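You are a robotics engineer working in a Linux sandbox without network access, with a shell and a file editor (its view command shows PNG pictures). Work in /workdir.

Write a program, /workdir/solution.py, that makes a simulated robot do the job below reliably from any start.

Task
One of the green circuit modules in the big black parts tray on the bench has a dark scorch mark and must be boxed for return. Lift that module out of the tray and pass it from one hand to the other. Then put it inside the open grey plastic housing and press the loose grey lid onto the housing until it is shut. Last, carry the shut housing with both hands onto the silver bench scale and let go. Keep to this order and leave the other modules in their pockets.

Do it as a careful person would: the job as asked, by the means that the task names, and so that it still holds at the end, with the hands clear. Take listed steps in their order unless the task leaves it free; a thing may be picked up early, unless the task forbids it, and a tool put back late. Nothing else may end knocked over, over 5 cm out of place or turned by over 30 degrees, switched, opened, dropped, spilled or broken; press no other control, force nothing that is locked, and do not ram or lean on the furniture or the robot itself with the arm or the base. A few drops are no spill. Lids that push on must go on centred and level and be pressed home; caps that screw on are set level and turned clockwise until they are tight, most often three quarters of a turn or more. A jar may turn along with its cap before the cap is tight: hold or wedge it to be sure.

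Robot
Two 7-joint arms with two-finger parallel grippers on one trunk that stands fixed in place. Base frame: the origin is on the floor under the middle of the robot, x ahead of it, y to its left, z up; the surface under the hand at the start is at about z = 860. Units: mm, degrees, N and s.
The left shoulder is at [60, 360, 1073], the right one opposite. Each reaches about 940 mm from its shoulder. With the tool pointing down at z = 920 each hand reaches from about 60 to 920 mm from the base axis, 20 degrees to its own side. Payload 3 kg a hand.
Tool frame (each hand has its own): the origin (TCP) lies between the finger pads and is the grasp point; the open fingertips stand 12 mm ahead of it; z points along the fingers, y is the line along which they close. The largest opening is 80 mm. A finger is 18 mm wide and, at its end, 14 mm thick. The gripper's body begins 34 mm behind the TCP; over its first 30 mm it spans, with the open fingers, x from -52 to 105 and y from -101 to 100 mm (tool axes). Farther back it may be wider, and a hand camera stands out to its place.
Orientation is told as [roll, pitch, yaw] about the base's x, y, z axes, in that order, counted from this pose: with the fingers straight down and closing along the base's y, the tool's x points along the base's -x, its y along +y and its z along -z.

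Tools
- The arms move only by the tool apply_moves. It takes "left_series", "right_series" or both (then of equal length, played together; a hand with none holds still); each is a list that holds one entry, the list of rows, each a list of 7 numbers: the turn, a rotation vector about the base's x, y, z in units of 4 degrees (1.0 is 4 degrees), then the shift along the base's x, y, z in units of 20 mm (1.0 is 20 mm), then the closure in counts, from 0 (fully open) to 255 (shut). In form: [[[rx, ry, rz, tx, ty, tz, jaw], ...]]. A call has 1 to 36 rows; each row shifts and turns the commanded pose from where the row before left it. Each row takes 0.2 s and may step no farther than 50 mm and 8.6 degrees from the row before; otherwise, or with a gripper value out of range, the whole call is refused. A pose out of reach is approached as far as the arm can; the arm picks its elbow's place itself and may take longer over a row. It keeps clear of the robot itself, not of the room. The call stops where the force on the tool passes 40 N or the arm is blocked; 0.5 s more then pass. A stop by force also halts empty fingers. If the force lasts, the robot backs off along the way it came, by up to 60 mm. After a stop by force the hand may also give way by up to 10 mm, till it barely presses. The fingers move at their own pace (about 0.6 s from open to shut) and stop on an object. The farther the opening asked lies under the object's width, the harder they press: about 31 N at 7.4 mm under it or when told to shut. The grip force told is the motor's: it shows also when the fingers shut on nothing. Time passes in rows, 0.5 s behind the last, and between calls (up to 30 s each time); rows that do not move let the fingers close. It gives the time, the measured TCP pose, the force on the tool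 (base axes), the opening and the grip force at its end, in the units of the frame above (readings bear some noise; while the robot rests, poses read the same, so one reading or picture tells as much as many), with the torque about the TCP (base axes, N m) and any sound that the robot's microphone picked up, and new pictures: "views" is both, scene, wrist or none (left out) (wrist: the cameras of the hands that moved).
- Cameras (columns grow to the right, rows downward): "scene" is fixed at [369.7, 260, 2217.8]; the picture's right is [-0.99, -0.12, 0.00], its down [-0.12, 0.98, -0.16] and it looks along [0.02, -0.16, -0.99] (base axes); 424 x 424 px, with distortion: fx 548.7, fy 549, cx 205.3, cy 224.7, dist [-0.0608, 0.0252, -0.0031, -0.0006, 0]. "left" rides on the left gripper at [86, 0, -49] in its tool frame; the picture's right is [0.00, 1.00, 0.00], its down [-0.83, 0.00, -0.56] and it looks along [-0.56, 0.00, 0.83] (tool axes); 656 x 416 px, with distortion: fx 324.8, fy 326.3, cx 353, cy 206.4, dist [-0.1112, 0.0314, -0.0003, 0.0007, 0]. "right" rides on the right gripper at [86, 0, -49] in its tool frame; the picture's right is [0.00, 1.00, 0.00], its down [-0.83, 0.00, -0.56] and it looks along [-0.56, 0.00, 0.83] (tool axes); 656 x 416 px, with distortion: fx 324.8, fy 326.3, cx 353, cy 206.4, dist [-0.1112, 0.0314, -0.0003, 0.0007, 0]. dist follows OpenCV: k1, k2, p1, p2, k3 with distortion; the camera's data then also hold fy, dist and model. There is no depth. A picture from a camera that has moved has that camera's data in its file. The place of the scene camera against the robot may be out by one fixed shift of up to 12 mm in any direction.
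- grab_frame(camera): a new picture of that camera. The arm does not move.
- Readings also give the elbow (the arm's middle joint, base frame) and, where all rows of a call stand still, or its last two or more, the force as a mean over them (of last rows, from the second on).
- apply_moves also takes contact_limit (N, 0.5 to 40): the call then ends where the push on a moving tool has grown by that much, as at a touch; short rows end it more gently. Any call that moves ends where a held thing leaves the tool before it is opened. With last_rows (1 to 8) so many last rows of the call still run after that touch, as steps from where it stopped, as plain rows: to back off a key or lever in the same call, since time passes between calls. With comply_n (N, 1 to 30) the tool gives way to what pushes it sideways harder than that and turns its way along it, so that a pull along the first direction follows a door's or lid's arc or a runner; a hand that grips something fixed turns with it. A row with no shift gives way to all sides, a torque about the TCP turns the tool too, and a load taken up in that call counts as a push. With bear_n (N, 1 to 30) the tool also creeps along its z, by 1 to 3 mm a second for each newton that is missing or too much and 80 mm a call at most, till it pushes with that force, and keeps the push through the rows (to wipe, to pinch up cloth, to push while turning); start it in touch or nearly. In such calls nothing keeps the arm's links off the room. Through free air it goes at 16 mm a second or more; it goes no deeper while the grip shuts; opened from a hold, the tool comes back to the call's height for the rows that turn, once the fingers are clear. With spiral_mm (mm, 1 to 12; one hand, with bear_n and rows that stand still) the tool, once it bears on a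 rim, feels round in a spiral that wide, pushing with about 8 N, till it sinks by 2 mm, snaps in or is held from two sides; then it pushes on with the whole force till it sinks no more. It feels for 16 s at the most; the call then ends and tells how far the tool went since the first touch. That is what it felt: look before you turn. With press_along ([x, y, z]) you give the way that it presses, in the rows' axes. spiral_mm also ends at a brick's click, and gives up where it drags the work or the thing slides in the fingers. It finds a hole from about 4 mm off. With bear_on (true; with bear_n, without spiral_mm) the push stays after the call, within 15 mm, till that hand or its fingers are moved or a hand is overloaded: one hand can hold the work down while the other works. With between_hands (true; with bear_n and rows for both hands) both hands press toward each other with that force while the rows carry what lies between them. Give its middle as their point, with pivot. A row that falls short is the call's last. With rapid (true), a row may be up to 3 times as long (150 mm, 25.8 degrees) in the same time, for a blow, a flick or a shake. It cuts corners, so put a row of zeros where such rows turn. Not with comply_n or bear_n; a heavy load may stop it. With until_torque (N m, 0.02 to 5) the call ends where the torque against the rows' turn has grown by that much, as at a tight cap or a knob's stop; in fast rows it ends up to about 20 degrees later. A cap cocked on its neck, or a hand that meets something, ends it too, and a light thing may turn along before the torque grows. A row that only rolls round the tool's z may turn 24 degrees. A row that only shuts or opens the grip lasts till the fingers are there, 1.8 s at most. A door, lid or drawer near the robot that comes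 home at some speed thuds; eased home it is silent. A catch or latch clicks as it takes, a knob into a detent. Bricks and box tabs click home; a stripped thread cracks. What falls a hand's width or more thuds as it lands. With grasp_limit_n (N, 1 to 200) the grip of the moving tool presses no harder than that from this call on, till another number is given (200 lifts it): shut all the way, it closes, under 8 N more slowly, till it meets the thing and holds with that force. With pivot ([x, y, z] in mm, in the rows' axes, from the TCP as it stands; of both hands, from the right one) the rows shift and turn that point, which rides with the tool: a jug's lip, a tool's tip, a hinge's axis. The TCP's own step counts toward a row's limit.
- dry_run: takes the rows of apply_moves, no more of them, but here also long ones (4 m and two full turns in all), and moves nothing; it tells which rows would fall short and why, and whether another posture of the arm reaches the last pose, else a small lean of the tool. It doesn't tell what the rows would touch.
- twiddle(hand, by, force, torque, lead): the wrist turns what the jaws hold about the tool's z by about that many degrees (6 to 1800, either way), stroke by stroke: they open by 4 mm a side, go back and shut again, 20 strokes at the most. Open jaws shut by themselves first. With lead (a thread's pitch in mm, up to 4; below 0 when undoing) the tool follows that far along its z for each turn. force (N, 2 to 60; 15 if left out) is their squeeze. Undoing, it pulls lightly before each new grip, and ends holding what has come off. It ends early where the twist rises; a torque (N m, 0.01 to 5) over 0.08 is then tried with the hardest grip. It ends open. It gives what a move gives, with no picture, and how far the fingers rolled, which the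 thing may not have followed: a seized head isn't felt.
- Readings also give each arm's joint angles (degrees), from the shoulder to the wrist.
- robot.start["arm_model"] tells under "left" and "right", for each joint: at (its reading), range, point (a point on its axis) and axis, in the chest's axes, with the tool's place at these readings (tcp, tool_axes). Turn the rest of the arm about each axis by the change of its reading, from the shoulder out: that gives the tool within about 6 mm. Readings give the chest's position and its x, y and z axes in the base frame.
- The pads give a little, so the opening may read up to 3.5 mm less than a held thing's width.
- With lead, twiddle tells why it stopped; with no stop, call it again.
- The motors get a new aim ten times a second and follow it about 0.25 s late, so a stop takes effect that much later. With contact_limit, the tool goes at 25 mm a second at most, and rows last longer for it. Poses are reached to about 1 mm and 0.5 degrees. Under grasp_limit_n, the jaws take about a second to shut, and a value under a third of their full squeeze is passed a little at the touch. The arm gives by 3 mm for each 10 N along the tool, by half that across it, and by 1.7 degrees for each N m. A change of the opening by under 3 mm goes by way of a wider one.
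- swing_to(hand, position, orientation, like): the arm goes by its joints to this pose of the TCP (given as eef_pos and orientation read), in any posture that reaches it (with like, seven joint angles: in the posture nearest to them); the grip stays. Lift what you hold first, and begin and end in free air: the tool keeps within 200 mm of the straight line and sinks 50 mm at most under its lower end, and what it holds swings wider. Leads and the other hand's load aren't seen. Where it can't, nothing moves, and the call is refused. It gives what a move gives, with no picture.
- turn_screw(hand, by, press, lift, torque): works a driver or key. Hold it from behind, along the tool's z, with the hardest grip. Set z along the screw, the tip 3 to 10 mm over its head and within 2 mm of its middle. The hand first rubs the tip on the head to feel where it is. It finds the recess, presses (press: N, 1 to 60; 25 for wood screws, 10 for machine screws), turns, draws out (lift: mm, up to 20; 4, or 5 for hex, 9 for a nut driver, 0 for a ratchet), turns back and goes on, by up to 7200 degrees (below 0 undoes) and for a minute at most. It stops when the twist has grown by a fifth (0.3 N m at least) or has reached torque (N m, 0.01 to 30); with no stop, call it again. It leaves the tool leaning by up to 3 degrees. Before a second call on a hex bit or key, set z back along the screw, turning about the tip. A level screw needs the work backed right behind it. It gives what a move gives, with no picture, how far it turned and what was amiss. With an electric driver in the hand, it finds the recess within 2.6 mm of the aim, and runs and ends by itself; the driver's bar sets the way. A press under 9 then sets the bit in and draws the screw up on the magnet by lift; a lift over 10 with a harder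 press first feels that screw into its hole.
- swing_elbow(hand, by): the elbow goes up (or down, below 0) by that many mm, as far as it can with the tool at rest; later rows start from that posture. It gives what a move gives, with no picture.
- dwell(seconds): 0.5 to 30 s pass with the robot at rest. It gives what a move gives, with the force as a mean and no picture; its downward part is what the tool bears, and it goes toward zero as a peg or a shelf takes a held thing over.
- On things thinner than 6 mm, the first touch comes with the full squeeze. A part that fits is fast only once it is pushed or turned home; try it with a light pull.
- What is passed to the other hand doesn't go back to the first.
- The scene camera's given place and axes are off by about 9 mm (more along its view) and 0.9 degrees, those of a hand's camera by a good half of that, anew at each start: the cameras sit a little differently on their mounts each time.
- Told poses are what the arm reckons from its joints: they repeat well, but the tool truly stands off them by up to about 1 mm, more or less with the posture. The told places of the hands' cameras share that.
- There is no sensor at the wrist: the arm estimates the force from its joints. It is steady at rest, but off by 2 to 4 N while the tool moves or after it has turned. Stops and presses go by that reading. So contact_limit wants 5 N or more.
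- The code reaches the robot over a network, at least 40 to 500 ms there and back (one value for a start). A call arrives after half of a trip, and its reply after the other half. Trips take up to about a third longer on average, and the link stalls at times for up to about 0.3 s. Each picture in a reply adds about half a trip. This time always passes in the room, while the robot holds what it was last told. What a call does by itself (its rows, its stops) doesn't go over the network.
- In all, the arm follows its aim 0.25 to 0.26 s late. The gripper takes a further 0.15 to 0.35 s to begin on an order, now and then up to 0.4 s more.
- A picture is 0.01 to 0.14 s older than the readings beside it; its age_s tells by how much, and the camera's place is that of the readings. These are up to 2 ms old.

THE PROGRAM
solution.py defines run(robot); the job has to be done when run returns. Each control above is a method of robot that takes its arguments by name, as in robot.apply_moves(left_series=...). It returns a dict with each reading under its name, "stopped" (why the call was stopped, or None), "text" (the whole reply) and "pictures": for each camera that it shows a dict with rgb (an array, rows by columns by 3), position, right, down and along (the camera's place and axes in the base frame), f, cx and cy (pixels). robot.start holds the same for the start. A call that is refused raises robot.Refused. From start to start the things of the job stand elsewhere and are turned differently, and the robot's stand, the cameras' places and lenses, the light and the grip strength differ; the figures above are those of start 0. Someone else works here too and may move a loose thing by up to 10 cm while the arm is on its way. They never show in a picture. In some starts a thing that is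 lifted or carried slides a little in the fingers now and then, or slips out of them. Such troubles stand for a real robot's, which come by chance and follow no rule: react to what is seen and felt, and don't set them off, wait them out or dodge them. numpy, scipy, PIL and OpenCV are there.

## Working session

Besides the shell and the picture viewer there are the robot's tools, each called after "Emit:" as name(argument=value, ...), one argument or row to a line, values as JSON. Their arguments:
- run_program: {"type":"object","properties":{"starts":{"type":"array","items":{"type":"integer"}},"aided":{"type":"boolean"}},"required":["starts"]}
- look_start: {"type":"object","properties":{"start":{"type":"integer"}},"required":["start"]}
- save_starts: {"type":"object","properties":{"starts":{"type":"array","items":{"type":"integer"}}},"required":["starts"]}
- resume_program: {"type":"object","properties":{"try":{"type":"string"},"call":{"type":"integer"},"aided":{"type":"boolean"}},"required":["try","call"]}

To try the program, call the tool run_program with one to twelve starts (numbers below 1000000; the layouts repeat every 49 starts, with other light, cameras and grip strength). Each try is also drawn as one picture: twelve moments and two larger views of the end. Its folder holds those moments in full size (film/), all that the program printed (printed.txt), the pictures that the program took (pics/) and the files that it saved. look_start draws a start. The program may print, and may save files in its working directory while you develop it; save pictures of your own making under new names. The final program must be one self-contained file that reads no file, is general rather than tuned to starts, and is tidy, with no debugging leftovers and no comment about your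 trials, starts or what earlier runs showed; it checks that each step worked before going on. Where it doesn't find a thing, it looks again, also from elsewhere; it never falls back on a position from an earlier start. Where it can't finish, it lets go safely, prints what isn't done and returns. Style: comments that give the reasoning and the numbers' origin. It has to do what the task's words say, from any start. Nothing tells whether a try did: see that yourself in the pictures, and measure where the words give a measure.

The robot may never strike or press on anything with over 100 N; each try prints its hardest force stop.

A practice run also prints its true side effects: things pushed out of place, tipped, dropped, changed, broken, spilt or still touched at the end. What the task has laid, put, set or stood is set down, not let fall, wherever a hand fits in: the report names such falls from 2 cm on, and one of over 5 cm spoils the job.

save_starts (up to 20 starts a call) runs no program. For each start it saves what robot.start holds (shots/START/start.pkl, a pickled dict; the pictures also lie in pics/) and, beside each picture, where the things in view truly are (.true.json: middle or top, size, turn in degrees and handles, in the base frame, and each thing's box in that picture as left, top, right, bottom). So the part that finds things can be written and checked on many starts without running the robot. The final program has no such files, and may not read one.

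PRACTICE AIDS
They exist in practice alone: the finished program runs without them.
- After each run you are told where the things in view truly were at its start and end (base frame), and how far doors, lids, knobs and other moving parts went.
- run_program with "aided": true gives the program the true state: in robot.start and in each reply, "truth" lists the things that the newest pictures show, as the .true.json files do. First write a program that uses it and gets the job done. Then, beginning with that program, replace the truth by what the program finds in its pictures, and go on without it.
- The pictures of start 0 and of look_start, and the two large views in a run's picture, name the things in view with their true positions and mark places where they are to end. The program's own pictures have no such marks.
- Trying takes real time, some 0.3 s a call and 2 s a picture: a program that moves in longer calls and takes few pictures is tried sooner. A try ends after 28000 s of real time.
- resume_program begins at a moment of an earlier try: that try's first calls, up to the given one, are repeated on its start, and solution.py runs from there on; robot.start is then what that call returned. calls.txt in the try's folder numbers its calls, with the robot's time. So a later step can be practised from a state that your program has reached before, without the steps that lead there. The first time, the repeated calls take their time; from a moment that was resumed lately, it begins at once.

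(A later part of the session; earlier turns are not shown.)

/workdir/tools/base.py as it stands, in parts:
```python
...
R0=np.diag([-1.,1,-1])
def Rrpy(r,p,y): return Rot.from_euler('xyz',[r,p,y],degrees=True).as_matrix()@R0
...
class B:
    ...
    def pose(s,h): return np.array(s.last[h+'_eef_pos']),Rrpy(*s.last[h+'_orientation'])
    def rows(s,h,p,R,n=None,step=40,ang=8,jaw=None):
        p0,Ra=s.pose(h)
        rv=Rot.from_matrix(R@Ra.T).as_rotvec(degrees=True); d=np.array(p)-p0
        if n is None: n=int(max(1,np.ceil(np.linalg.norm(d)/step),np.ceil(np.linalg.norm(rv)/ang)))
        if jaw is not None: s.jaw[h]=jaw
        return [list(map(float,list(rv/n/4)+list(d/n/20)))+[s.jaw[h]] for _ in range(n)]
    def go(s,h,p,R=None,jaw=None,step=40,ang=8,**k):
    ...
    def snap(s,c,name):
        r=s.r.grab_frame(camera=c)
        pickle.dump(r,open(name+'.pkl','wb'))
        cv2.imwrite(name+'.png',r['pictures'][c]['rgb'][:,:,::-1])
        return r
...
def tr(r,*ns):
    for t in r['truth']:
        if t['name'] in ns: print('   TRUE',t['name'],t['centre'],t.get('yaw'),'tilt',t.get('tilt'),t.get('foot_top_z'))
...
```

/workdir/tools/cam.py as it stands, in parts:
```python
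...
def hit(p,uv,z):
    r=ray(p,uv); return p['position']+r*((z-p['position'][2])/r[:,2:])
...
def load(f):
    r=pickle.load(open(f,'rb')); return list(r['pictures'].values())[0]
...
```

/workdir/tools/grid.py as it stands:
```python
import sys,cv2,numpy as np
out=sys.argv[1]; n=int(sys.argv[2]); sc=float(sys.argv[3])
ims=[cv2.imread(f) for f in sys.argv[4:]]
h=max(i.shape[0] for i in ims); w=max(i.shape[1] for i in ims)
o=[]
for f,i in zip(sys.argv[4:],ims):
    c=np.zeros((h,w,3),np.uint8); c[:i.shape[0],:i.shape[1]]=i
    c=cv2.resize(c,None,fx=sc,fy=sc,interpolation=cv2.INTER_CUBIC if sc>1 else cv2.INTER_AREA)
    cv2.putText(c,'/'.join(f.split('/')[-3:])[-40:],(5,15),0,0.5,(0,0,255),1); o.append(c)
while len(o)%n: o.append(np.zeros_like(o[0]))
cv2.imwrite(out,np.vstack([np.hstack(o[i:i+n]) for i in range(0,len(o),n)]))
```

View /workdir/view/a.png

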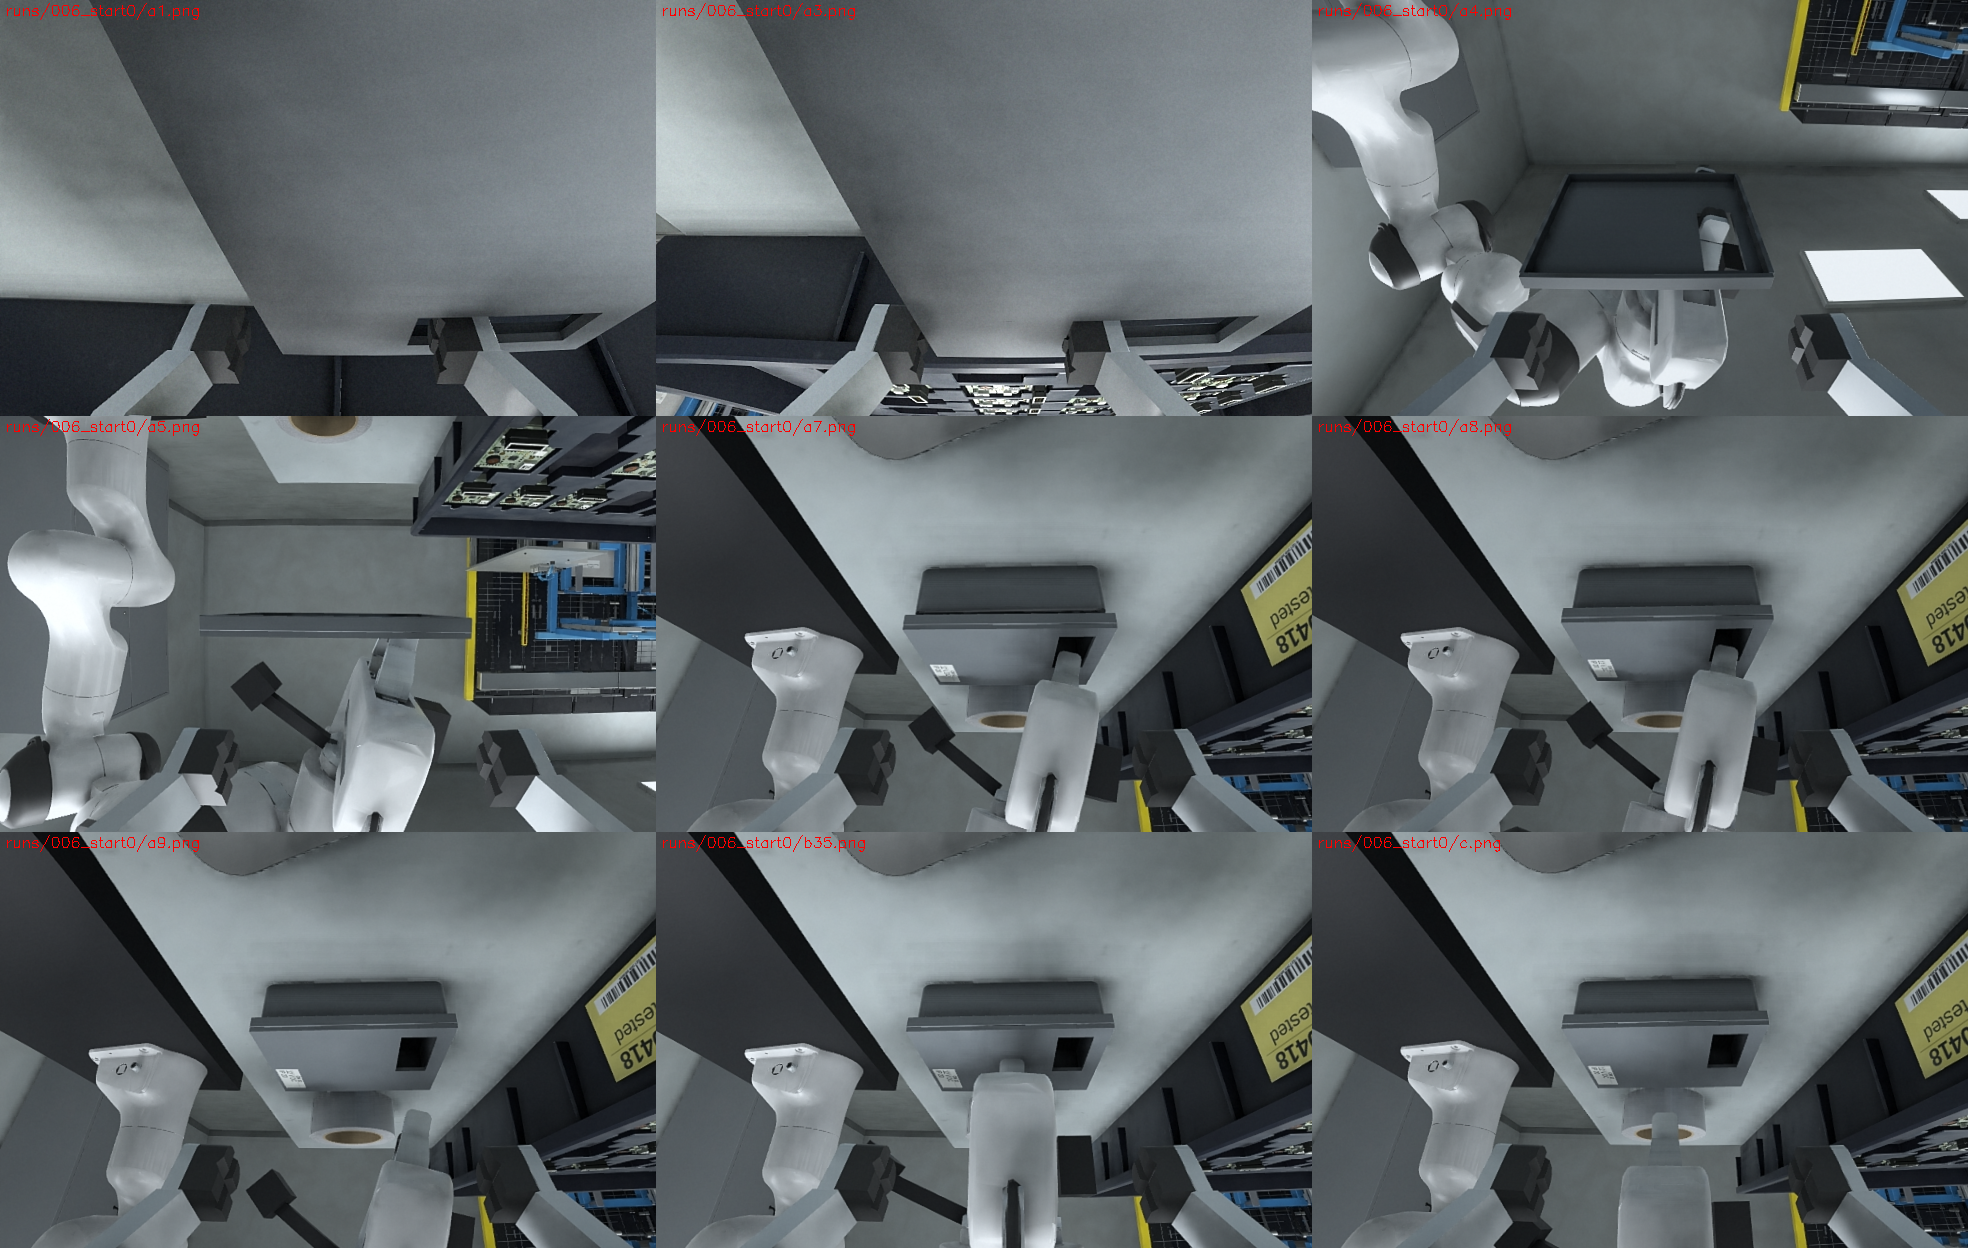

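```bash
cd /workdir
cat >> tools/base.py <<'E'
_f=open('log.txt','w')
_p=print
def print(*a): _p(*a,file=_f,flush=True)
E
cat tools/base.py > solution.py; cat >> solution.py <<'E'
def run(robot):
    b=B(robot)
    T={t['name']:t for t in robot.start['truth']}
    M=np.array(T['scorched control module']['centre']); H=np.array(T['module housing']['centre'])
    N='scorched control module'
    C=M+[-28,43,15]
    b.go('left',C+[0,0,60],Rrpy(0,0,0),jaw=150)
    r=b.go('left',C+[0,0,-6],step=10,contact_limit=8); print(r['text']); print(list(r.keys()))
    b.go('left',b.pose('left')[0]+[0,0,1],jaw=255); b.last=robot.dwell(seconds=1)
    b.go('left',C+[0,0,90],step=15)
    P=np.array([500,40,1030.])
    b.go('left',P,Rrpy(0,-15,-90),step=25)
    r=b.snap('left','g4'); tr(r,N)
    t=[t for t in r['truth'] if t['name']==N][0]
    RM=b.pose('left')[1]@R0.T; c=np.array(t['centre'])-RM@[0,0,15]
    RB=RM@Rrpy(0,-25,180)
    tip=c+RM@[29,-18.5,3.5]; G=tip-12*RB[:,2]
    b.go('right',G-60*RB[:,2]+RM@[80,0,0],RB); b.snap('right','h0')
    b.go('right',G+RM@[45,0,0],RB); b.snap('right','h1')
    r=robot.dry_run(right_series=[b.rows('right',G,RB,n=3)]); print(r)
    b.go('right',G+RM@[45,0,0],RB)
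    r=b.go('right',G,RB,step=8,contact_limit=6); tr(b.snap('right','h2'),N); b.snap('left','h3'); b.snap('scene','h4'); print(r['text'][-200:])
    b.go('right',b.pose('right')[0],jaw=255); b.last=robot.dwell(seconds=1)
    b.go('left',b.pose('left')[0],jaw=160); b.last=robot.dwell(seconds=1)
    p,Q=b.pose('left'); b.go('left',p-25*Q[:,2]+RM@[-30,0,0],step=10); tr(b.snap('right','h5'),N)
    b.go('left',[430,200,1100],Rrpy(0,-25,-90)); tr(b.snap('left','h6'),N)
E
```

```text
(no output)
```

Emit:
run_program(
  starts=[0],
  aided=true,
)

```text
start 0: the program ran to its end; ended at 33 s after 25 calls; force stops 0; side effects: mod is still touched; picture: runs/007_start0/film.png
truly, at the start (base frame, mm): scorched control module middle [684.0, 54.0, 924.0], turned 0.0 degrees; module housing middle [433.0, -11.0, 879.0], turned 92.0 degrees; bench scale middle [409.0, 260.0, 869.0], turned 21.0 degrees; housing lid middle [450.0, -230.0, 913.0], turned -90.0 degrees; bench scale tare button middle [491.0, 200.0, 879.0], slid to -0.0 (shut 0.0, open 2.0); yellow lot label middle [602.0, 79.0, 906.0], turned -90.0 degrees; green test button middle [645.0, 367.0, 921.0], slid to -0.0 (shut 0.0, open 4.0); control module middle [684.0, -267.0, 924.0], turned 0.0 degrees; duct tape middle [430.0, -230.0, 884.0], turned -90.0 degrees; control module middle [684.0, -426.0, 924.0], turned 0.0 degrees; tester lid middle [796.0, 445.0, 963.0], turned to 0.0 degrees (shut 0.0, open 100.0); sprung test probes middle [785.0, 444.0, 935.0], slid to -0.0 (shut 0.0, open 5.0); tester power switch middle [645.0, 525.0, 927.0], turned to 0.0 degrees (shut 0.0, open 90.0); control module middle [787.0, -106.0, 924.0], turned 0.0 degrees; control module middle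 [786.0, -426.0, 924.0], turned 0.0 degrees; control module middle [890.0, 53.0, 924.0], turned 0.0 degrees
truly, at the end (base frame, mm): scorched control module middle [457.0, 9.0, 1022.0], turned -90.0 degrees; module housing middle [433.0, -11.0, 879.0], turned 92.0 degrees; bench scale middle [409.0, 260.0, 869.0], turned 21.0 degrees; yellow lot label middle [602.0, 79.0, 906.0], turned -90.0 degrees; bench scale tare button middle [491.0, 200.0, 879.0], slid to -0.0 (shut 0.0, open 2.0); housing lid middle [450.0, -230.0, 913.0], turned -90.0 degrees; duct tape middle [430.0, -230.0, 884.0], turned -90.0 degrees; green test button middle [645.0, 367.0, 921.0], slid to -0.0 (shut 0.0, open 4.0); control module middle [684.0, -267.0, 924.0], turned 0.0 degrees; control module middle [787.0, -106.0, 924.0], turned 0.0 degrees; tester power switch middle [645.0, 525.0, 927.0], turned to 0.0 degrees (shut 0.0, open 90.0)
truly, parts that move: bench scale tare button slides from 0 (shut) to 2 (open) mm: -0 at the start, -0 to -0 on the way, -0 at the end; green test button slides from 0 (shut) to 4 (open) mm: -0 at the start, -0 to -0 on the way, -0 at the end; tester lid turns from 0 (shut) to 100 (open) degrees: 0 at the start, 0 to 0 on the way, 0 at the end; sprung test probes slides from 0 (shut) to 5 (open) mm: -0 at the start, -0 to -0 on the way, -0 at the end; tester power switch turns from 0 (shut) to 90 (open) degrees: 0 at the start, 0 to 0 on the way, 0 at the end; right bench drawer slides from 0 (shut) to 220 (open) mm: 0 at the start, 0 to 0 on the way, 0 at the end
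```

```bash
cd /workdir; D=$(ls -d runs/* | tail -1); cat $D/log.txt | cut -c1-600; python3 tools/grid.py view/a.png 3 1 $D/h[0-46].png
```

```text
left go [656.  97. 999.] [0. 0. 0.] -> [655.6  97.3 999.7] [0.1, 0.1, 0.1] F [-2.4, 2.5, 0.3] w 32.6 g 0.1 J [15.6, 21.9, 9.3, 99.8, -4.1, 58.8, 26.4] None
left go [656.  97. 933.] [0.1 0.1 0.1] -> [656.3  96.7 937.8] [0.1, 0.0, 0.0] F [-0.1, -0.6, -0.1] w 32.6 g 0.1 J [16.0, 26.3, 8.7, 102.7, -5.0, 51.4, 27.0] stopped in row 7 (left hand): the force on the tool changed by as much as was asked; the commanded pose now lies on the row's line, as far along as the tool got
time: 5.3
left_eef_pos: [656.3, 96.7, 937.8]
left_orientation: [0.1, 0.0, 0.0]
left_contact_force: [-0.1, -0.6, -0.1]
left_ft_torque: [0.02, 0.03, 0.01]
left_gripper_width: 32.6
left_grip_force: 0.1
left_joint angles: [16.0, 26.3, 8.7, 102.7, -5.0, 51.4, 27.0]
left_elbow: [260.9, 288.9, 1320.1]
right_eef_pos: [526.7, -260.9, 1162.2]
right_orientation: [0.0, -0.1, 0.0]
right_contact_force: [0.3, 1.8, -0.6]
right_ft_torque: [-0.13, 0.0, -0.09]
right_gripper_width: 80.0
right_grip_force: 0.1
right_joint angles: [5.9, -15.2, 5.5, 121.7, 1.5, 73.4, 10.7]
right_elbow: [55.9, -351.9, 1399.1]
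left joints allow a turn about the tool's z of: [260.0, -100.0]
chest position: [-0.1, 0.0, 1073.2]
chest axes: [[1.0, 0.0, 0.0], [0.0, 1.0, 0.0], [0.0, 0.0, 1.0]]
stopped in row 7 (left hand): the force on the tool changed by as much as was asked; the commanded pose now lies on the row's line, as far along as the tool got
['stopped', 'text', 'time', 'left_eef_pos', 'left_orientation', 'left_contact_force', 'left_ft_torque', 'left_gripper_width', 'left_grip_force', 'left_joint angles', 'left_elbow', 'right_eef_pos', 'right_orientation', 'right_contact_force', 'right_ft_torque', 'right_gripper_width', 'right_grip_force', 'right_joint angles', 'right_elbow', "left joints allow a turn about the tool's z of", 'chest position', 'chest axes', 'stopped in row 7 (left hand)', 'truth', 'pictures']
left go [656.3  96.7 938.8] [0.1 0.  0. ] -> [656.4  96.9 939.1] [0.0, -0.1, 0.0] F [0.4, -2.9, 1.2] w 15.5 g 30.6 J [16.0, 26.2, 8.8, 102.7, -5.0, 51.4, 27.0] None
left go [ 656.   97. 1029.] [ 0.  -0.1  0. ] -> [ 656.3   97.5 1028.3] [0.1, 0.0, 0.1] F [-1.8, 1.1, -1.4] w 15.5 g 31.1 J [15.7, 20.2, 9.3, 97.8, -3.7, 62.4, 26.2] None
left go [ 500.   40. 1030.] [  0. -15. -90.] -> [ 499.9   39.9 1029.5] [-0.3, -15.1, -89.6] F [1.6, -1.0, -0.7] w 15.5 g 30.7 J [12.1, -1.6, 21.1, 129.1, 18.7, 45.6, -68.8] None
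   TRUE scorched control module [456.0, 8.0, 1023.0] -90.0 tilt 15 [997.0, 1048.0]
right go [ 438.6 -112.7 1111.3] [ 0.3 -9.9 90.3] -> [ 438.  -113.2 1111.4] [0.1, -9.8, 90.5] F [-0.8, -1.5, 1.4] w 80.0 g 0.1 J [27.1, -21.1, 2.8, 136.1, 11.0, 60.6, -65.7] None
right go [ 438.   -68.6 1043.1] [ 0.3 -9.9 90.3] -> [ 437.7  -68.6 1043.7] [0.3, -9.8, 90.1] F [-0.1, -3.6, 2.1] w 80.0 g 0.1 J [29.2, -12.8, 6.1, 138.6, 12.6, 49.3, -62.8] None
{'stopped': None, 'text': 'every row is in reach', 'every row is in reach': '', 'truth': [{'name': 'scorched control module', 'centre': [456.0, 9.0, 1023.0], 'size': [86.0, 112.0, 30.0], 'yaw': -90.0, 'tilt': 15, 'foot_top_z': [997.0, 1048.0]}, {'name': 'module housing', 'centre': [433.0, -11.0, 879.0], 'size': [102.0, 128.0, 38.0], 'yaw': 92.0, 'tilt': 0, 'foot_top_z': [860.0, 898.0]}, {'name': 'bench scale', 'centre': [409.0, 260.0, 869.0], 'size': [170.0, 220.0, 18.0], 'yaw': 21.0, 'tilt': 0, 'foot_top_z': [860.0, 878.0]}, {'name': 'yellow lot label', 'centre': [602.0, 79.0, 906.0], 'size':
right go [ 438.   -68.6 1043.1] [ 0.3 -9.9 90.3] -> [ 437.7  -68.4 1042.6] [0.2, -9.9, 90.2] F [-0.7, -2.6, 2.6] w 80.0 g 0.0 J [29.2, -12.7, 6.1, 138.7, 12.7, 49.1, -62.9] None
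right go [ 437.7  -25.2 1031.4] [ 0.3 -9.9 90.3] -> [ 437.7  -25.4 1031.2] [0.7, -9.8, 90.1] F [-0.5, -0.7, 0.3] w 80.0 g 0.0 J [30.7, -7.2, 8.7, 134.7, 12.4, 47.5, -58.8] None
   TRUE scorched control module [456.0, 8.0, 1023.0] -90.0 tilt 15 [997.0, 1048.0]
lbow: [88.9, -328.1, 1397.0]
right joints allow a turn about the tool's z of: [180.0, -150.0]
chest position: [-0.2, 0.0, 1073.2]
chest axes: [[1.0, 0.0, 0.0001], [0.0, 1.0, 0.0], [-0.0001, 0.0, 1.0]]
right go [ 437.7  -25.4 1031.2] [ 0.7 -9.8 90.1] -> [ 437.7  -25.4 1031.1] [0.8, -9.8, 90.0] F [-3.1, -0.3, -0.1] w 73.6 g 31.7 J [30.7, -7.2, 8.7, 134.7, 12.4, 47.5, -58.7] None
left go [ 500.7   39.8 1030. ] [  0.  -15.  -89.8] -> [ 499.5   39.5 1029.9] [0.0, -15.0, -90.0] F [2.2, -2.0, -0.3] w 29.4 g 0.0 J [12.1, -1.6, 21.1, 129.2, 18.5, 45.5, -68.9] None
left go [ 499.4   75.  1046.2] [  0. -15. -90.] -> [ 500.1   74.8 1045.6] [0.0, -15.0, -89.9] F [0.1, -0.8, -1.8] w 29.4 g 0.1 J [10.6, -5.9, 18.9, 131.2, 20.1, 48.6, -73.0] None
   TRUE scorched control module [457.0, 8.0, 1022.0] -90.0 tilt 15 [996.0, 1048.0]
left go [ 430  200 1100] [  0. -25. -90.] -> [ 429.8  199.8 1100.7] [0.3, -25.1, -90.1] F [-0.2, -2.2, 0.2] w 29.4 g 0.1 J [8.6, -30.8, 5.0, 147.2, 31.2, 61.0, -91.8] None
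   TRUE scorched control module [457.0, 9.0, 1022.0] -90.0 tilt 15 [996.0, 1048.0]
```

View /workdir/view/a.png

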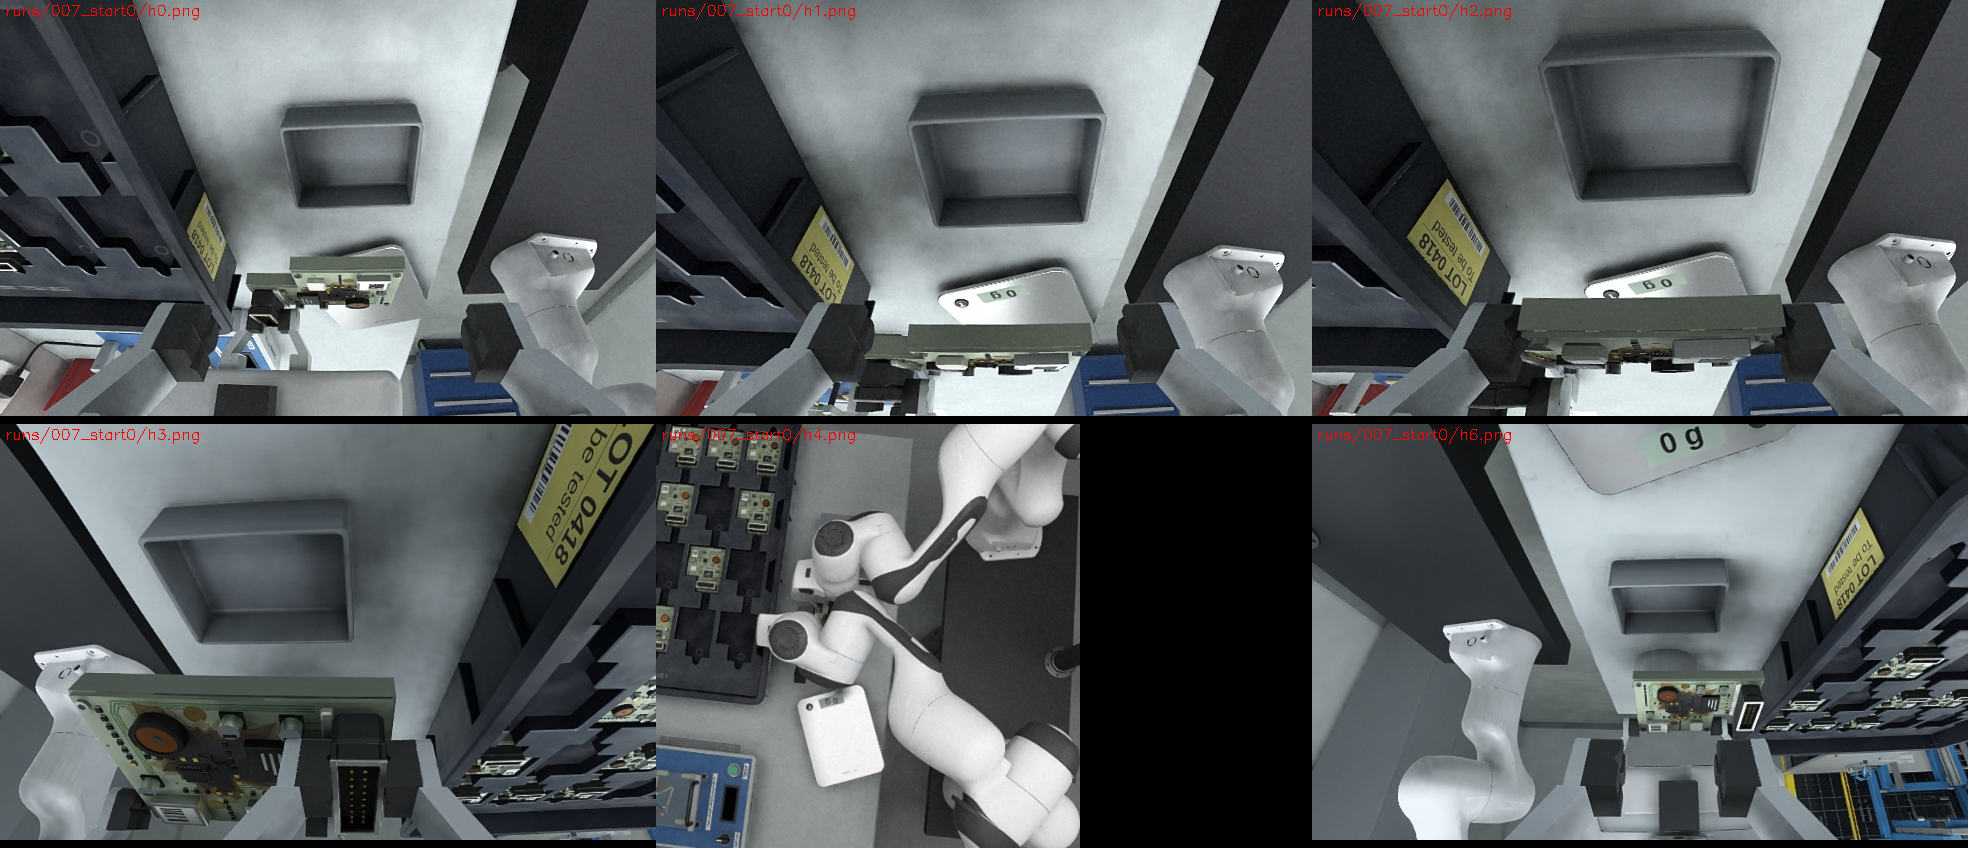

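```bash
cd /workdir; ls . runs tools
```

```text
.:
pics
runs
shots
solution.py
start0
tools
view

runs:
004_start0
005_start0
006_start0
007_start0

tools:
base.py
cam.py
grid.py
mont.py
tab.py
```

```bash
cd /workdir; cat > /tmp/a.py <<'E'
import json,sys
sys.path.insert(0,'tools')
from cam import *
S=set()
for s in range(49):
    th={}
    for c in ['scene','left','right']:
        for t in json.load(open(f'shots/{s}/pics/000_{c}.true.json'))['things']: th.setdefault(t['name'],t)
    L=np.array(th['housing lid']['centre'])
    for n in ('green test button','right bench drawer','tester lid'):
        if n in th: S.add((n,tuple(np.array(th[n]['centre'])-L*[1,1,0])))
    if 'bench parts tray' in th and s<13: print(s,th['bench parts tray'],th['scorched control module']['centre'])
for a in sorted(S): print(a[0],np.array(a[1]))
D='runs/004_start0/'
p=load(D+'l_top.pkl'); print('bench edge',hit(p,[(340,32),(12,200)],860))
p=load(D+'m_top.pkl'); print('tray left',hit(p,[(568,150),(538,150)],973))
p=pickle.load(open('shots/0/start.pkl','rb'))['pictures']['left']; print('tester',hit(p,[(478,160),(440,340),(470,135)],915),hit(p,[(470,135)],860))
E
python3 /tmp/a.py
```

```text
6 {'name': 'bench parts tray', 'centre': [940.0, -159.0, 912.0], 'size': [600.0, 800.0, 105.0], 'yaw': 0.0, 'tilt': 0, 'foot_top_z': [860.0, 965.0], 'box': [-21, 272, 267, 450]} [734.0, 81.0, 924.0]
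7 {'name': 'bench parts tray', 'centre': [890.0, 22.0, 912.0], 'size': [600.0, 800.0, 105.0], 'yaw': 0.0, 'tilt': 0, 'foot_top_z': [860.0, 965.0], 'box': [-21, 294, 325, 449]} [684.0, 262.0, 924.0]
12 {'name': 'bench parts tray', 'centre': [890.0, -160.0, 912.0], 'size': [600.0, 800.0, 105.0], 'yaw': 0.0, 'tilt': 0, 'foot_top_z': [860.0, 965.0], 'box': [-22, -3, 135, 274]} [684.0, 80.0, 924.0]
green test button [195. 597. 921.]
right bench drawer [-38.  10. 693.]
tester lid [346. 675. 963.]
bench edge [[ 298.96082378 -241.6380101   860.        ]
 [ 443.56877532 -547.00986093  860.        ]]
tray left [[626.18032051 205.10218866 973.        ]
 [626.51332944 188.12719302 973.        ]]
tester [[609.49344744 329.13881756 915.        ]
 [887.89960966 338.1194909  915.        ]
 [585.55130189 316.98286299 915.        ]] [[607.27958276 338.28168317 860.        ]]
```

```bash
cd /workdir
cat > tools/exp.py <<'E'
import numpy as np, cv2, pickle
from scipy.spatial.transform import Rotation as Rot
_f=open('log.txt','w'); _p=print
def print(*a): _p(*a,file=_f,flush=True)
DOWN=np.diag([-1.,1,-1,1])
def frame(x=0,y=0,z=0,yaw=0,pitch=0,roll=0):
    T=np.eye(4); T[:3,:3]=Rot.from_euler('xyz',[roll,pitch,yaw],degrees=True).as_matrix(); T[:3,3]=x,y,z; return T
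def tip(x,y,z,yaw=0,pitch=0,roll=0): return frame(x,y,z,yaw,pitch,roll)@DOWN@frame(z=-12)
inv=np.linalg.inv
MID={'left':-70,'right':90}
def split(R,h):
    z=R[:,2]; ax=np.cross([0,0,-1],z); s=np.linalg.norm(ax)
    sw=ax/max(s,1e-9)*np.arctan2(s,-z[2]); Y=Rot.from_rotvec(-sw).as_matrix()@R@DOWN[:3,:3]
    return sw,(np.degrees(np.arctan2(Y[1,0],Y[0,0]))-MID[h]+180)%360-180+MID[h]
def join(sw,yaw): return Rot.from_rotvec(sw).as_matrix()@frame(yaw=yaw)[:3,:3]@DOWN[:3,:3]
class B:
    def __init__(s,robot): s.r=robot; s.last=robot.start; s.jaw={'left':0,'right':0}
    def pose(s,h):
        r,p,y=s.last[h+'_orientation']; return frame(*s.last[h+'_eef_pos'],y,p,r)@DOWN
    def rows(s,goals,step=40,ang=8,start=None):
        A={h:(start or {}).get(h,s.pose(h)) for h in goals}; n=1; out={}
        for h,T in goals.items():
            (s0,y0),(s1,y1)=split(A[h][:3,:3],h),split(T[:3,:3],h)
            n=max(n,np.linalg.norm(T[:3,3]-A[h][:3,3])/step,(abs(y1-y0)+np.degrees(np.linalg.norm(s1-s0)))/ang)
        n=int(np.ceil(n))
        for h,T in goals.items():
            (s0,y0),(s1,y1)=split(A[h][:3,:3],h),split(T[:3,:3],h)
            Rs=[join(s0+(s1-s0)*t,y0+(y1-y0)*t) for t in np.linspace(0,1,n+1)]
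            out[h]=[[*map(float,Rot.from_matrix(b@a.T).as_rotvec(degrees=True)/4),*map(float,(T[:3,3]-A[h][:3,3])/n/20),s.jaw[h]] for a,b in zip(Rs,Rs[1:])]
        return out,n
    def go(s,goals,step=40,ang=8,**k):
        rows,n=s.rows(goals,step,ang)
        for i in range(0,n,36):
            s.last=s.r.apply_moves(**{h+'_series':[r[i:i+36]] for h,r in rows.items()},**k)
            if s.last['stopped']: break
        for h,T in goals.items():
            E=inv(T)@s.pose(h)
            print(h,np.round(T[:3,3],1),'err',np.round(s.pose(h)[:3,3]-T[:3,3],1),round(np.degrees(Rot.from_matrix(E[:3,:3]).magnitude()),1),'F',s.last[h+'_contact_force'],'w',s.last[h+'_gripper_width'],'J',[round(j) for j in s.last[h+'_joint angles']])
        x=s.last['text'].split('chest axes')[1].split('\n')[1:]
        if x: print('     ',' | '.join(x)[:260])
        return s.last
    def grip(s,h,w):
        s.jaw[h]=int(round(255*(1-w/80))); s.last=s.r.apply_moves(**{h+'_series':[[[0]*6+[s.jaw[h]]]*4]}); print(h,'grip',s.last[h+'_gripper_width'],s.last[h+'_grip_force'])
    def snap(s,c,name):
        r=s.r.grab_frame(camera=c); pickle.dump(r,open(name+'.pkl','wb')); cv2.imwrite(name+'.png',r['pictures'][c]['rgb'][:,:,::-1]); s.last['truth']=r.get('truth'); return r
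    def true(s,*ns):
        for t in s.last['truth']:
            if any(t['name'].startswith(n) for n in ns): print('   TRUE',t['name'],t['centre'],t.get('yaw'),'tilt',t.get('tilt'),t.get('foot_top_z'))
    def T(s,n,dz):
        t=[t for t in s.last['truth'] if t['name']==n][0]; return frame(*t['centre'],t['yaw'])@frame(z=dz)
def up(T,d): return frame(z=d)@T
E
cat tools/exp.py > solution.py; cat >> solution.py <<'E'
def run(robot):
    b=B(robot); L,R='left','right'
    M=b.T('scorched control module',-15); H=b.T('module housing',-19); LD=b.T('housing lid',5); S=b.T('bench scale',9)
    b.go({R:tip(430,-400,1120,0)})
    # probe block and camera on tray rim (top 965, x 590..608)
    b.grip(L,0)
    b.go({L:tip(555,150,1000)}); b.go({L:tip(555,150,880)},step=6,contact_limit=6); b.go({L:tip(555,150,1000)})
    b.go({L:tip(555,150,1000,-180)}); b.go({L:tip(510,150,1000,-180)}); b.go({L:tip(510,150,880,-180)},step=6,contact_limit=6); b.go({L:tip(510,150,1020,-180)})
    # drag housing to yaw 150 (short axis at 60 deg)
    H2=frame(425,5,860,60+90)@frame(yaw=180)
    H=H@frame(yaw=180)
    g=tip(0,-62.5,22,-90+90)
    b.grip(L,24)
    b.go({L:up(H@g,140)}); b.go({L:up(H@g,30)}); b.go({L:H@g},step=5,contact_limit=6); b.grip(L,0)
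    b.go({L:H2@g},step=10,ang=4); b.grip(L,20); b.go({L:up(H2@g,140)}); b.snap('scene','s0'); b.true('module h')
    H=b.T('module housing',-19)
    gA=tip(-28,43,19,0,-14); b.grip(L,30)
    b.go({L:up(M@gA,90)}); b.go({L:up(M@gA,25)}); b.go({L:M@gA},step=5,contact_limit=6); b.grip(L,0)
    b.go({L:up(M@gA,75)},step=15)
    M2=frame(440,20,985,-90); b.go({L:M2@gA},step=25)
    gB=tip(28,-18.5,4,180,-20)
    b.go({R:M2@frame(120,0,60)@gB}); b.go({R:M2@frame(40)@gB}); b.go({R:M2@frame(40)@gB}); b.go({R:M2@gB},step=8,contact_limit=6)
    b.grip(R,0); b.grip(L,30); b.go({L:M2@frame(-30,0,25)@gA},step=10); b.go({L:tip(440,330,1100,-90,-20)}); b.snap(L,'s1'); b.true('scor')
    if abs(np.arctan2(H[1,0],H[0,0]))>np.pi/2: H=H@frame(yaw=180)
    P=H@frame(0,57,3)@frame(roll=-19.5)@frame(0,-56,0)
    b.go({R:up(P@gB,60)},step=25); b.go({R:up(P@gB,15)},step=10); b.go({R:up(P@gB,-3)},step=3,contact_limit=5); b.snap(L,'s2'); b.true('scor','module h')
    b.grip(R,80); b.snap(L,'s3'); b.true('scor','module h')
    b.go({R:up(P@gB,100)},step=15); b.snap(L,'s4'); b.true('scor','module h')
E
```

```text
(no output)
```

Emit:
run_program(
  starts=[0],
  aided=true,
)

```text
start 0: the program ran to its end; ended at 83 s after 42 calls; force stops 0; side effects: none; picture: runs/008_start0/film.png
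truly, at the start (base frame, mm): scorched control module middle [684.0, 54.0, 924.0], turned 0.0 degrees; module housing middle [433.0, -11.0, 879.0], turned 92.0 degrees; bench scale middle [409.0, 260.0, 869.0], turned 21.0 degrees; housing lid middle [450.0, -230.0, 913.0], turned -90.0 degrees; bench scale tare button middle [491.0, 200.0, 879.0], slid to -0.0 (shut 0.0, open 2.0); yellow lot label middle [602.0, 79.0, 906.0], turned -90.0 degrees; green test button middle [645.0, 367.0, 921.0], slid to -0.0 (shut 0.0, open 4.0); control module middle [684.0, -267.0, 924.0], turned 0.0 degrees; duct tape middle [430.0, -230.0, 884.0], turned -90.0 degrees; control module middle [684.0, -426.0, 924.0], turned 0.0 degrees; tester lid middle [796.0, 445.0, 963.0], turned to 0.0 degrees (shut 0.0, open 100.0); sprung test probes middle [785.0, 444.0, 935.0], slid to -0.0 (shut 0.0, open 5.0); tester power switch middle [645.0, 525.0, 927.0], turned to 0.0 degrees (shut 0.0, open 90.0); control module middle [787.0, -106.0, 924.0], turned 0.0 degrees; control module middle [786.0, -426.0, 924.0], turned 0.0 degrees; control module middle [890.0, 53.0, 924.0], turned 0.0 degrees
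truly, at the end (base frame, mm): scorched control module middle [428.0, 10.0, 879.0], turned -30.0 degrees; module housing middle [430.0, 10.0, 879.0], turned 149.0 degrees; bench scale middle [458.0, 314.0, 869.0], turned 23.0 degrees; yellow lot label middle [602.0, 79.0, 906.0], turned -90.0 degrees; housing lid middle [450.0, -230.0, 913.0], turned -90.0 degrees; duct tape middle [430.0, -230.0, 884.0], turned -90.0 degrees; bench scale tare button middle [542.0, 256.0, 879.0], slid to -0.0 (shut 0.0, open 2.0); green test button middle [645.0, 367.0, 921.0], slid to -0.0 (shut 0.0, open 4.0); tester power switch middle [645.0, 525.0, 927.0], turned to 0.0 degrees (shut 0.0, open 90.0); control module middle [684.0, -267.0, 924.0], turned 0.0 degrees; control module middle [787.0, -106.0, 924.0], turned 0.0 degrees; right bench drawer middle [412.0, -220.0, 693.0], slid to 0.0 (shut 0.0, open 220.0); tester lid middle [796.0, 445.0, 963.0], turned to 0.0 degrees (shut 0.0, open 100.0); sprung test probes middle [785.0, 444.0, 935.0], slid to -0.0 (shut 0.0, open 5.0); control module middle [890.0, 53.0, 924.0], turned 0.0 degrees
truly, parts that move: bench scale tare button slides from 0 (shut) to 2 (open) mm: -0 at the start, -0 to -0 on the way, -0 at the end; green test button slides from 0 (shut) to 4 (open) mm: -0 at the start, -0 to -0 on the way, -0 at the end; tester lid turns from 0 (shut) to 100 (open) degrees: 0 at the start, 0 to 0 on the way, 0 at the end; sprung test probes slides from 0 (shut) to 5 (open) mm: -0 at the start, -0 to -0 on the way, -0 at the end; tester power switch turns from 0 (shut) to 90 (open) degrees: 0 at the start, 0 to 0 on the way, 0 at the end; right bench drawer slides from 0 (shut) to 220 (open) mm: 0 at the start, 0 to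 0 on the way, 0 at the end
```

```bash
cd /workdir; D=$(ls -d runs/* | tail -1); cat $D/log.txt | cut -c1-200; wc -l $D/calls.txt; python3 tools/grid.py view/a.png 2 1 $D/s[1-4].png
```

```text
right [ 430. -400. 1132.] err [-0.1 -0.5 -0.5] 0.3 F [-0.5, 1.1, -0.2] w 80.0 J [0, -34, -5, 142, -3, 72, -4]
left grip 0.0 22.3
left [ 555.  150. 1012.] err [-0.7  0.  -0.6] 0.2 F [-1.8, 1.8, 1.6] w 0.0 J [13, 2, 10, 125, -1, 53, 24]
left [555. 150. 892.] err [ 0.  -0.4 27.4] 0.1 F [-0.7, -0.9, 1.4] w 0.0 J [14, 11, 9, 129, -3, 40, 25]
      stopped in row 17 (left hand): the force on the tool changed by as much as was asked; the commanded pose now lies on the row's line, as far along as the tool got
left [ 555.  150. 1012.] err [-0.2 -0.1 -0.1] 0.1 F [1.7, -3.6, -0.4] w 0.0 J [13, 2, 10, 125, 0, 53, 23]
left [ 555.  150. 1012.] err [-0.2  0.5 -0.3] 0.4 F [0.7, -2.3, -0.6] w 0.0 J [10, 2, 13, 125, -1, 53, -157]
left [ 510.  150. 1012.] err [ 0.3 -0.4  0.1] 0.3 F [2.1, -1.9, -1.4] w 0.0 J [11, -5, 14, 133, 1, 51, -156]
left [510. 150. 892.] err [ 0.4 -0.3 23.2] 0.3 F [0.2, -0.6, 2.0] w 0.0 J [11, 6, 14, 138, -2, 36, -154]
      stopped in row 19 (left hand): the force on the tool changed by as much as was asked; the commanded pose now lies on the row's line, as far along as the tool got
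left [ 510.  150. 1032.] err [-0.5  0.3  0. ] 0.1 F [-1.3, 0.7, -0.4] w 0.0 J [11, -6, 14, 132, 2, 54, -156]
left grip 24.0 0.1
left [ 370.5  -13.2 1034. ] err [ 0.3 -0.4 -0.8] 0.3 F [-0.6, -0.5, -1.6] w 24.0 J [15, -10, 34, 134, 6, 55, -42]
left [370.5 -13.2 924. ] err [-0.7  0.3  0.4] 0.1 F [-2.7, -1.3, 1.2] w 24.0 J [15, 3, 35, 140, -3, 38, -36]
left [370.5 -13.2 894. ] err [0.2 0.6 0.3] 0.0 F [1.2, -0.4, -0.3] w 24.0 J [16, 8, 34, 140, -8, 34, -32]
left grip 3.5 30.5
left [393.8 -49.1 894. ] err [0.1 0.2 0.4] 0.1 F [-0.1, 1.8, 2.1] w 3.5 J [25, 14, 25, 132, -10, 36, 28]
left grip 20.6 0.1
left [ 393.8  -49.1 1034. ] err [-0.4  0.2 -0.5] 0.1 F [0.1, 0.7, -0.9] w 20.6 J [23, -1, 28, 126, 1, 56, 20]
   TRUE module housing [425.0, 4.0, 879.0] 150.0 tilt 0 [860.0, 898.0]
left grip 30.6 0.0
left [ 653.1   97.  1029.6] err [ 0.5 -0.4  1. ] 0.1 F [-0.4, 2.7, 0.3] w 30.6 J [12, 14, 14, 110, -13, 44, 33]
left [653.1  97.  964.6] err [-1.  -0.4 -0. ] 0.1 F [0.1, 1.2, 0.4] w 30.6 J [13, 19, 12, 114, -17, 36, 36]
left [653.1  97.  939.6] err [ 0.4  0.5 -0. ] 0.1 F [0.7, -0.2, 2.3] w 30.6 J [14, 22, 11, 114, -18, 33, 38]
left grip 15.7 31.0
left [ 653.1   97.  1014.6] err [-0.1 -0.1 -0.7] 0.5 F [0.1, 0.2, -2.4] w 15.7 J [13, 15, 13, 111, -14, 42, 35]
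left [ 483.    50.9 1015.6] err [ 0.7 -0.2 -0.9] 0.5 F [0.5, 1.4, -3.2] w 15.8 J [9, -3, 25, 133, 19, 44, -70]
right [ 421.5 -132.1 1060.3] err [-0.1 -0.9  0.5] 0.4 F [-1.0, -2.8, 2.1] w 80.0 J [37, -25, -10, 149, 18, 48, -74]
right [ 421.5  -52.1 1000.3] err [-0.8  0.6 -0.7] 0.4 F [-0.8, -4.8, 3.6] w 80.0 J [44, -11, -6, 146, 26, 35, -72]
right [ 421.5  -52.1 1000.3] err [0.9 0.8 0.7] 0.4 F [-1.5, -3.6, 3.1] w 80.0 J [44, -11, -6, 146, 26, 35, -73]
right [ 421.5  -12.1 1000.3] err [ 0.  -0.4 -0.1] 0.3 F [1.0, 2.5, -2.3] w 80.0 J [45, -7, -4, 142, 26, 34, -69]
right grip 73.4 31.9
left grip 30.7 0.0
left [ 483.    80.9 1040.6] err [ 0.8  0.3 -0.4] 0.1 F [0.7, -0.7, -2.7] w 30.7 J [8, -9, 22, 134, 21, 48, -73]
left [ 440.   334.1 1111.3] err [-1.  -0.7  1. ] 0.6 F [3.1, -0.3, -3.0] w 30.7 J [-6, -31, 0, 144, 22, 70, -104]
   TRUE scorched control module [441.0, 20.0, 1000.0] -90.0 tilt 1 [984.0, 1015.0]
right [448.7 -19.1 962.3] err [ 0.4 -0.2  1.2] 0.3 F [0.1, 0.8, -1.1] w 73.4 J [40, 17, -3, 111, 12, 79, -115]
right [448.7 -19.1 917.3] err [-0.5 -0.5 -1. ] 0.3 F [0.2, 1.8, 1.5] w 73.4 J [40, 20, -3, 113, 12, 73, -116]
right [448.7 -19.1 899.3] err [-0.   0.5  4. ] 0.3 F [0.8, -1.3, -0.5] w 73.4 J [42, 22, -5, 113, 14, 71, -117]
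      stopped in row 6 (right hand): the force on the tool changed by as much as was asked; the commanded pose now lies on the row's line, as far along as the tool got
   TRUE scorched control module [430.0, 13.0, 897.0] -30.0 tilt 20 [864.0, 930.0]
   TRUE module housing [429.0, 8.0, 879.0] 149.0 tilt 0 [860.0, 898.0]
right grip 79.8 0.0
   TRUE scorched control module [428.0, 10.0, 879.0] -30.0 tilt 0 [864.0, 894.0]
   TRUE module housing [430.0, 10.0, 879.0] 149.0 tilt 0 [860.0, 898.0]
right [ 448.7  -19.1 1002.3] err [-0.3 -0.2 -0.5] 0.3 F [0.6, -3.0, -2.1] w 80.0 J [41, 14, -4, 108, 12, 84, -114]
   TRUE scorched control module [428.0, 10.0, 879.0] -30.0 tilt 0 [864.0, 894.0]
   TRUE module housing [430.0, 10.0, 879.0] 149.0 tilt 0 [860.0, 898.0]
42 runs/008_start0/calls.txt
```

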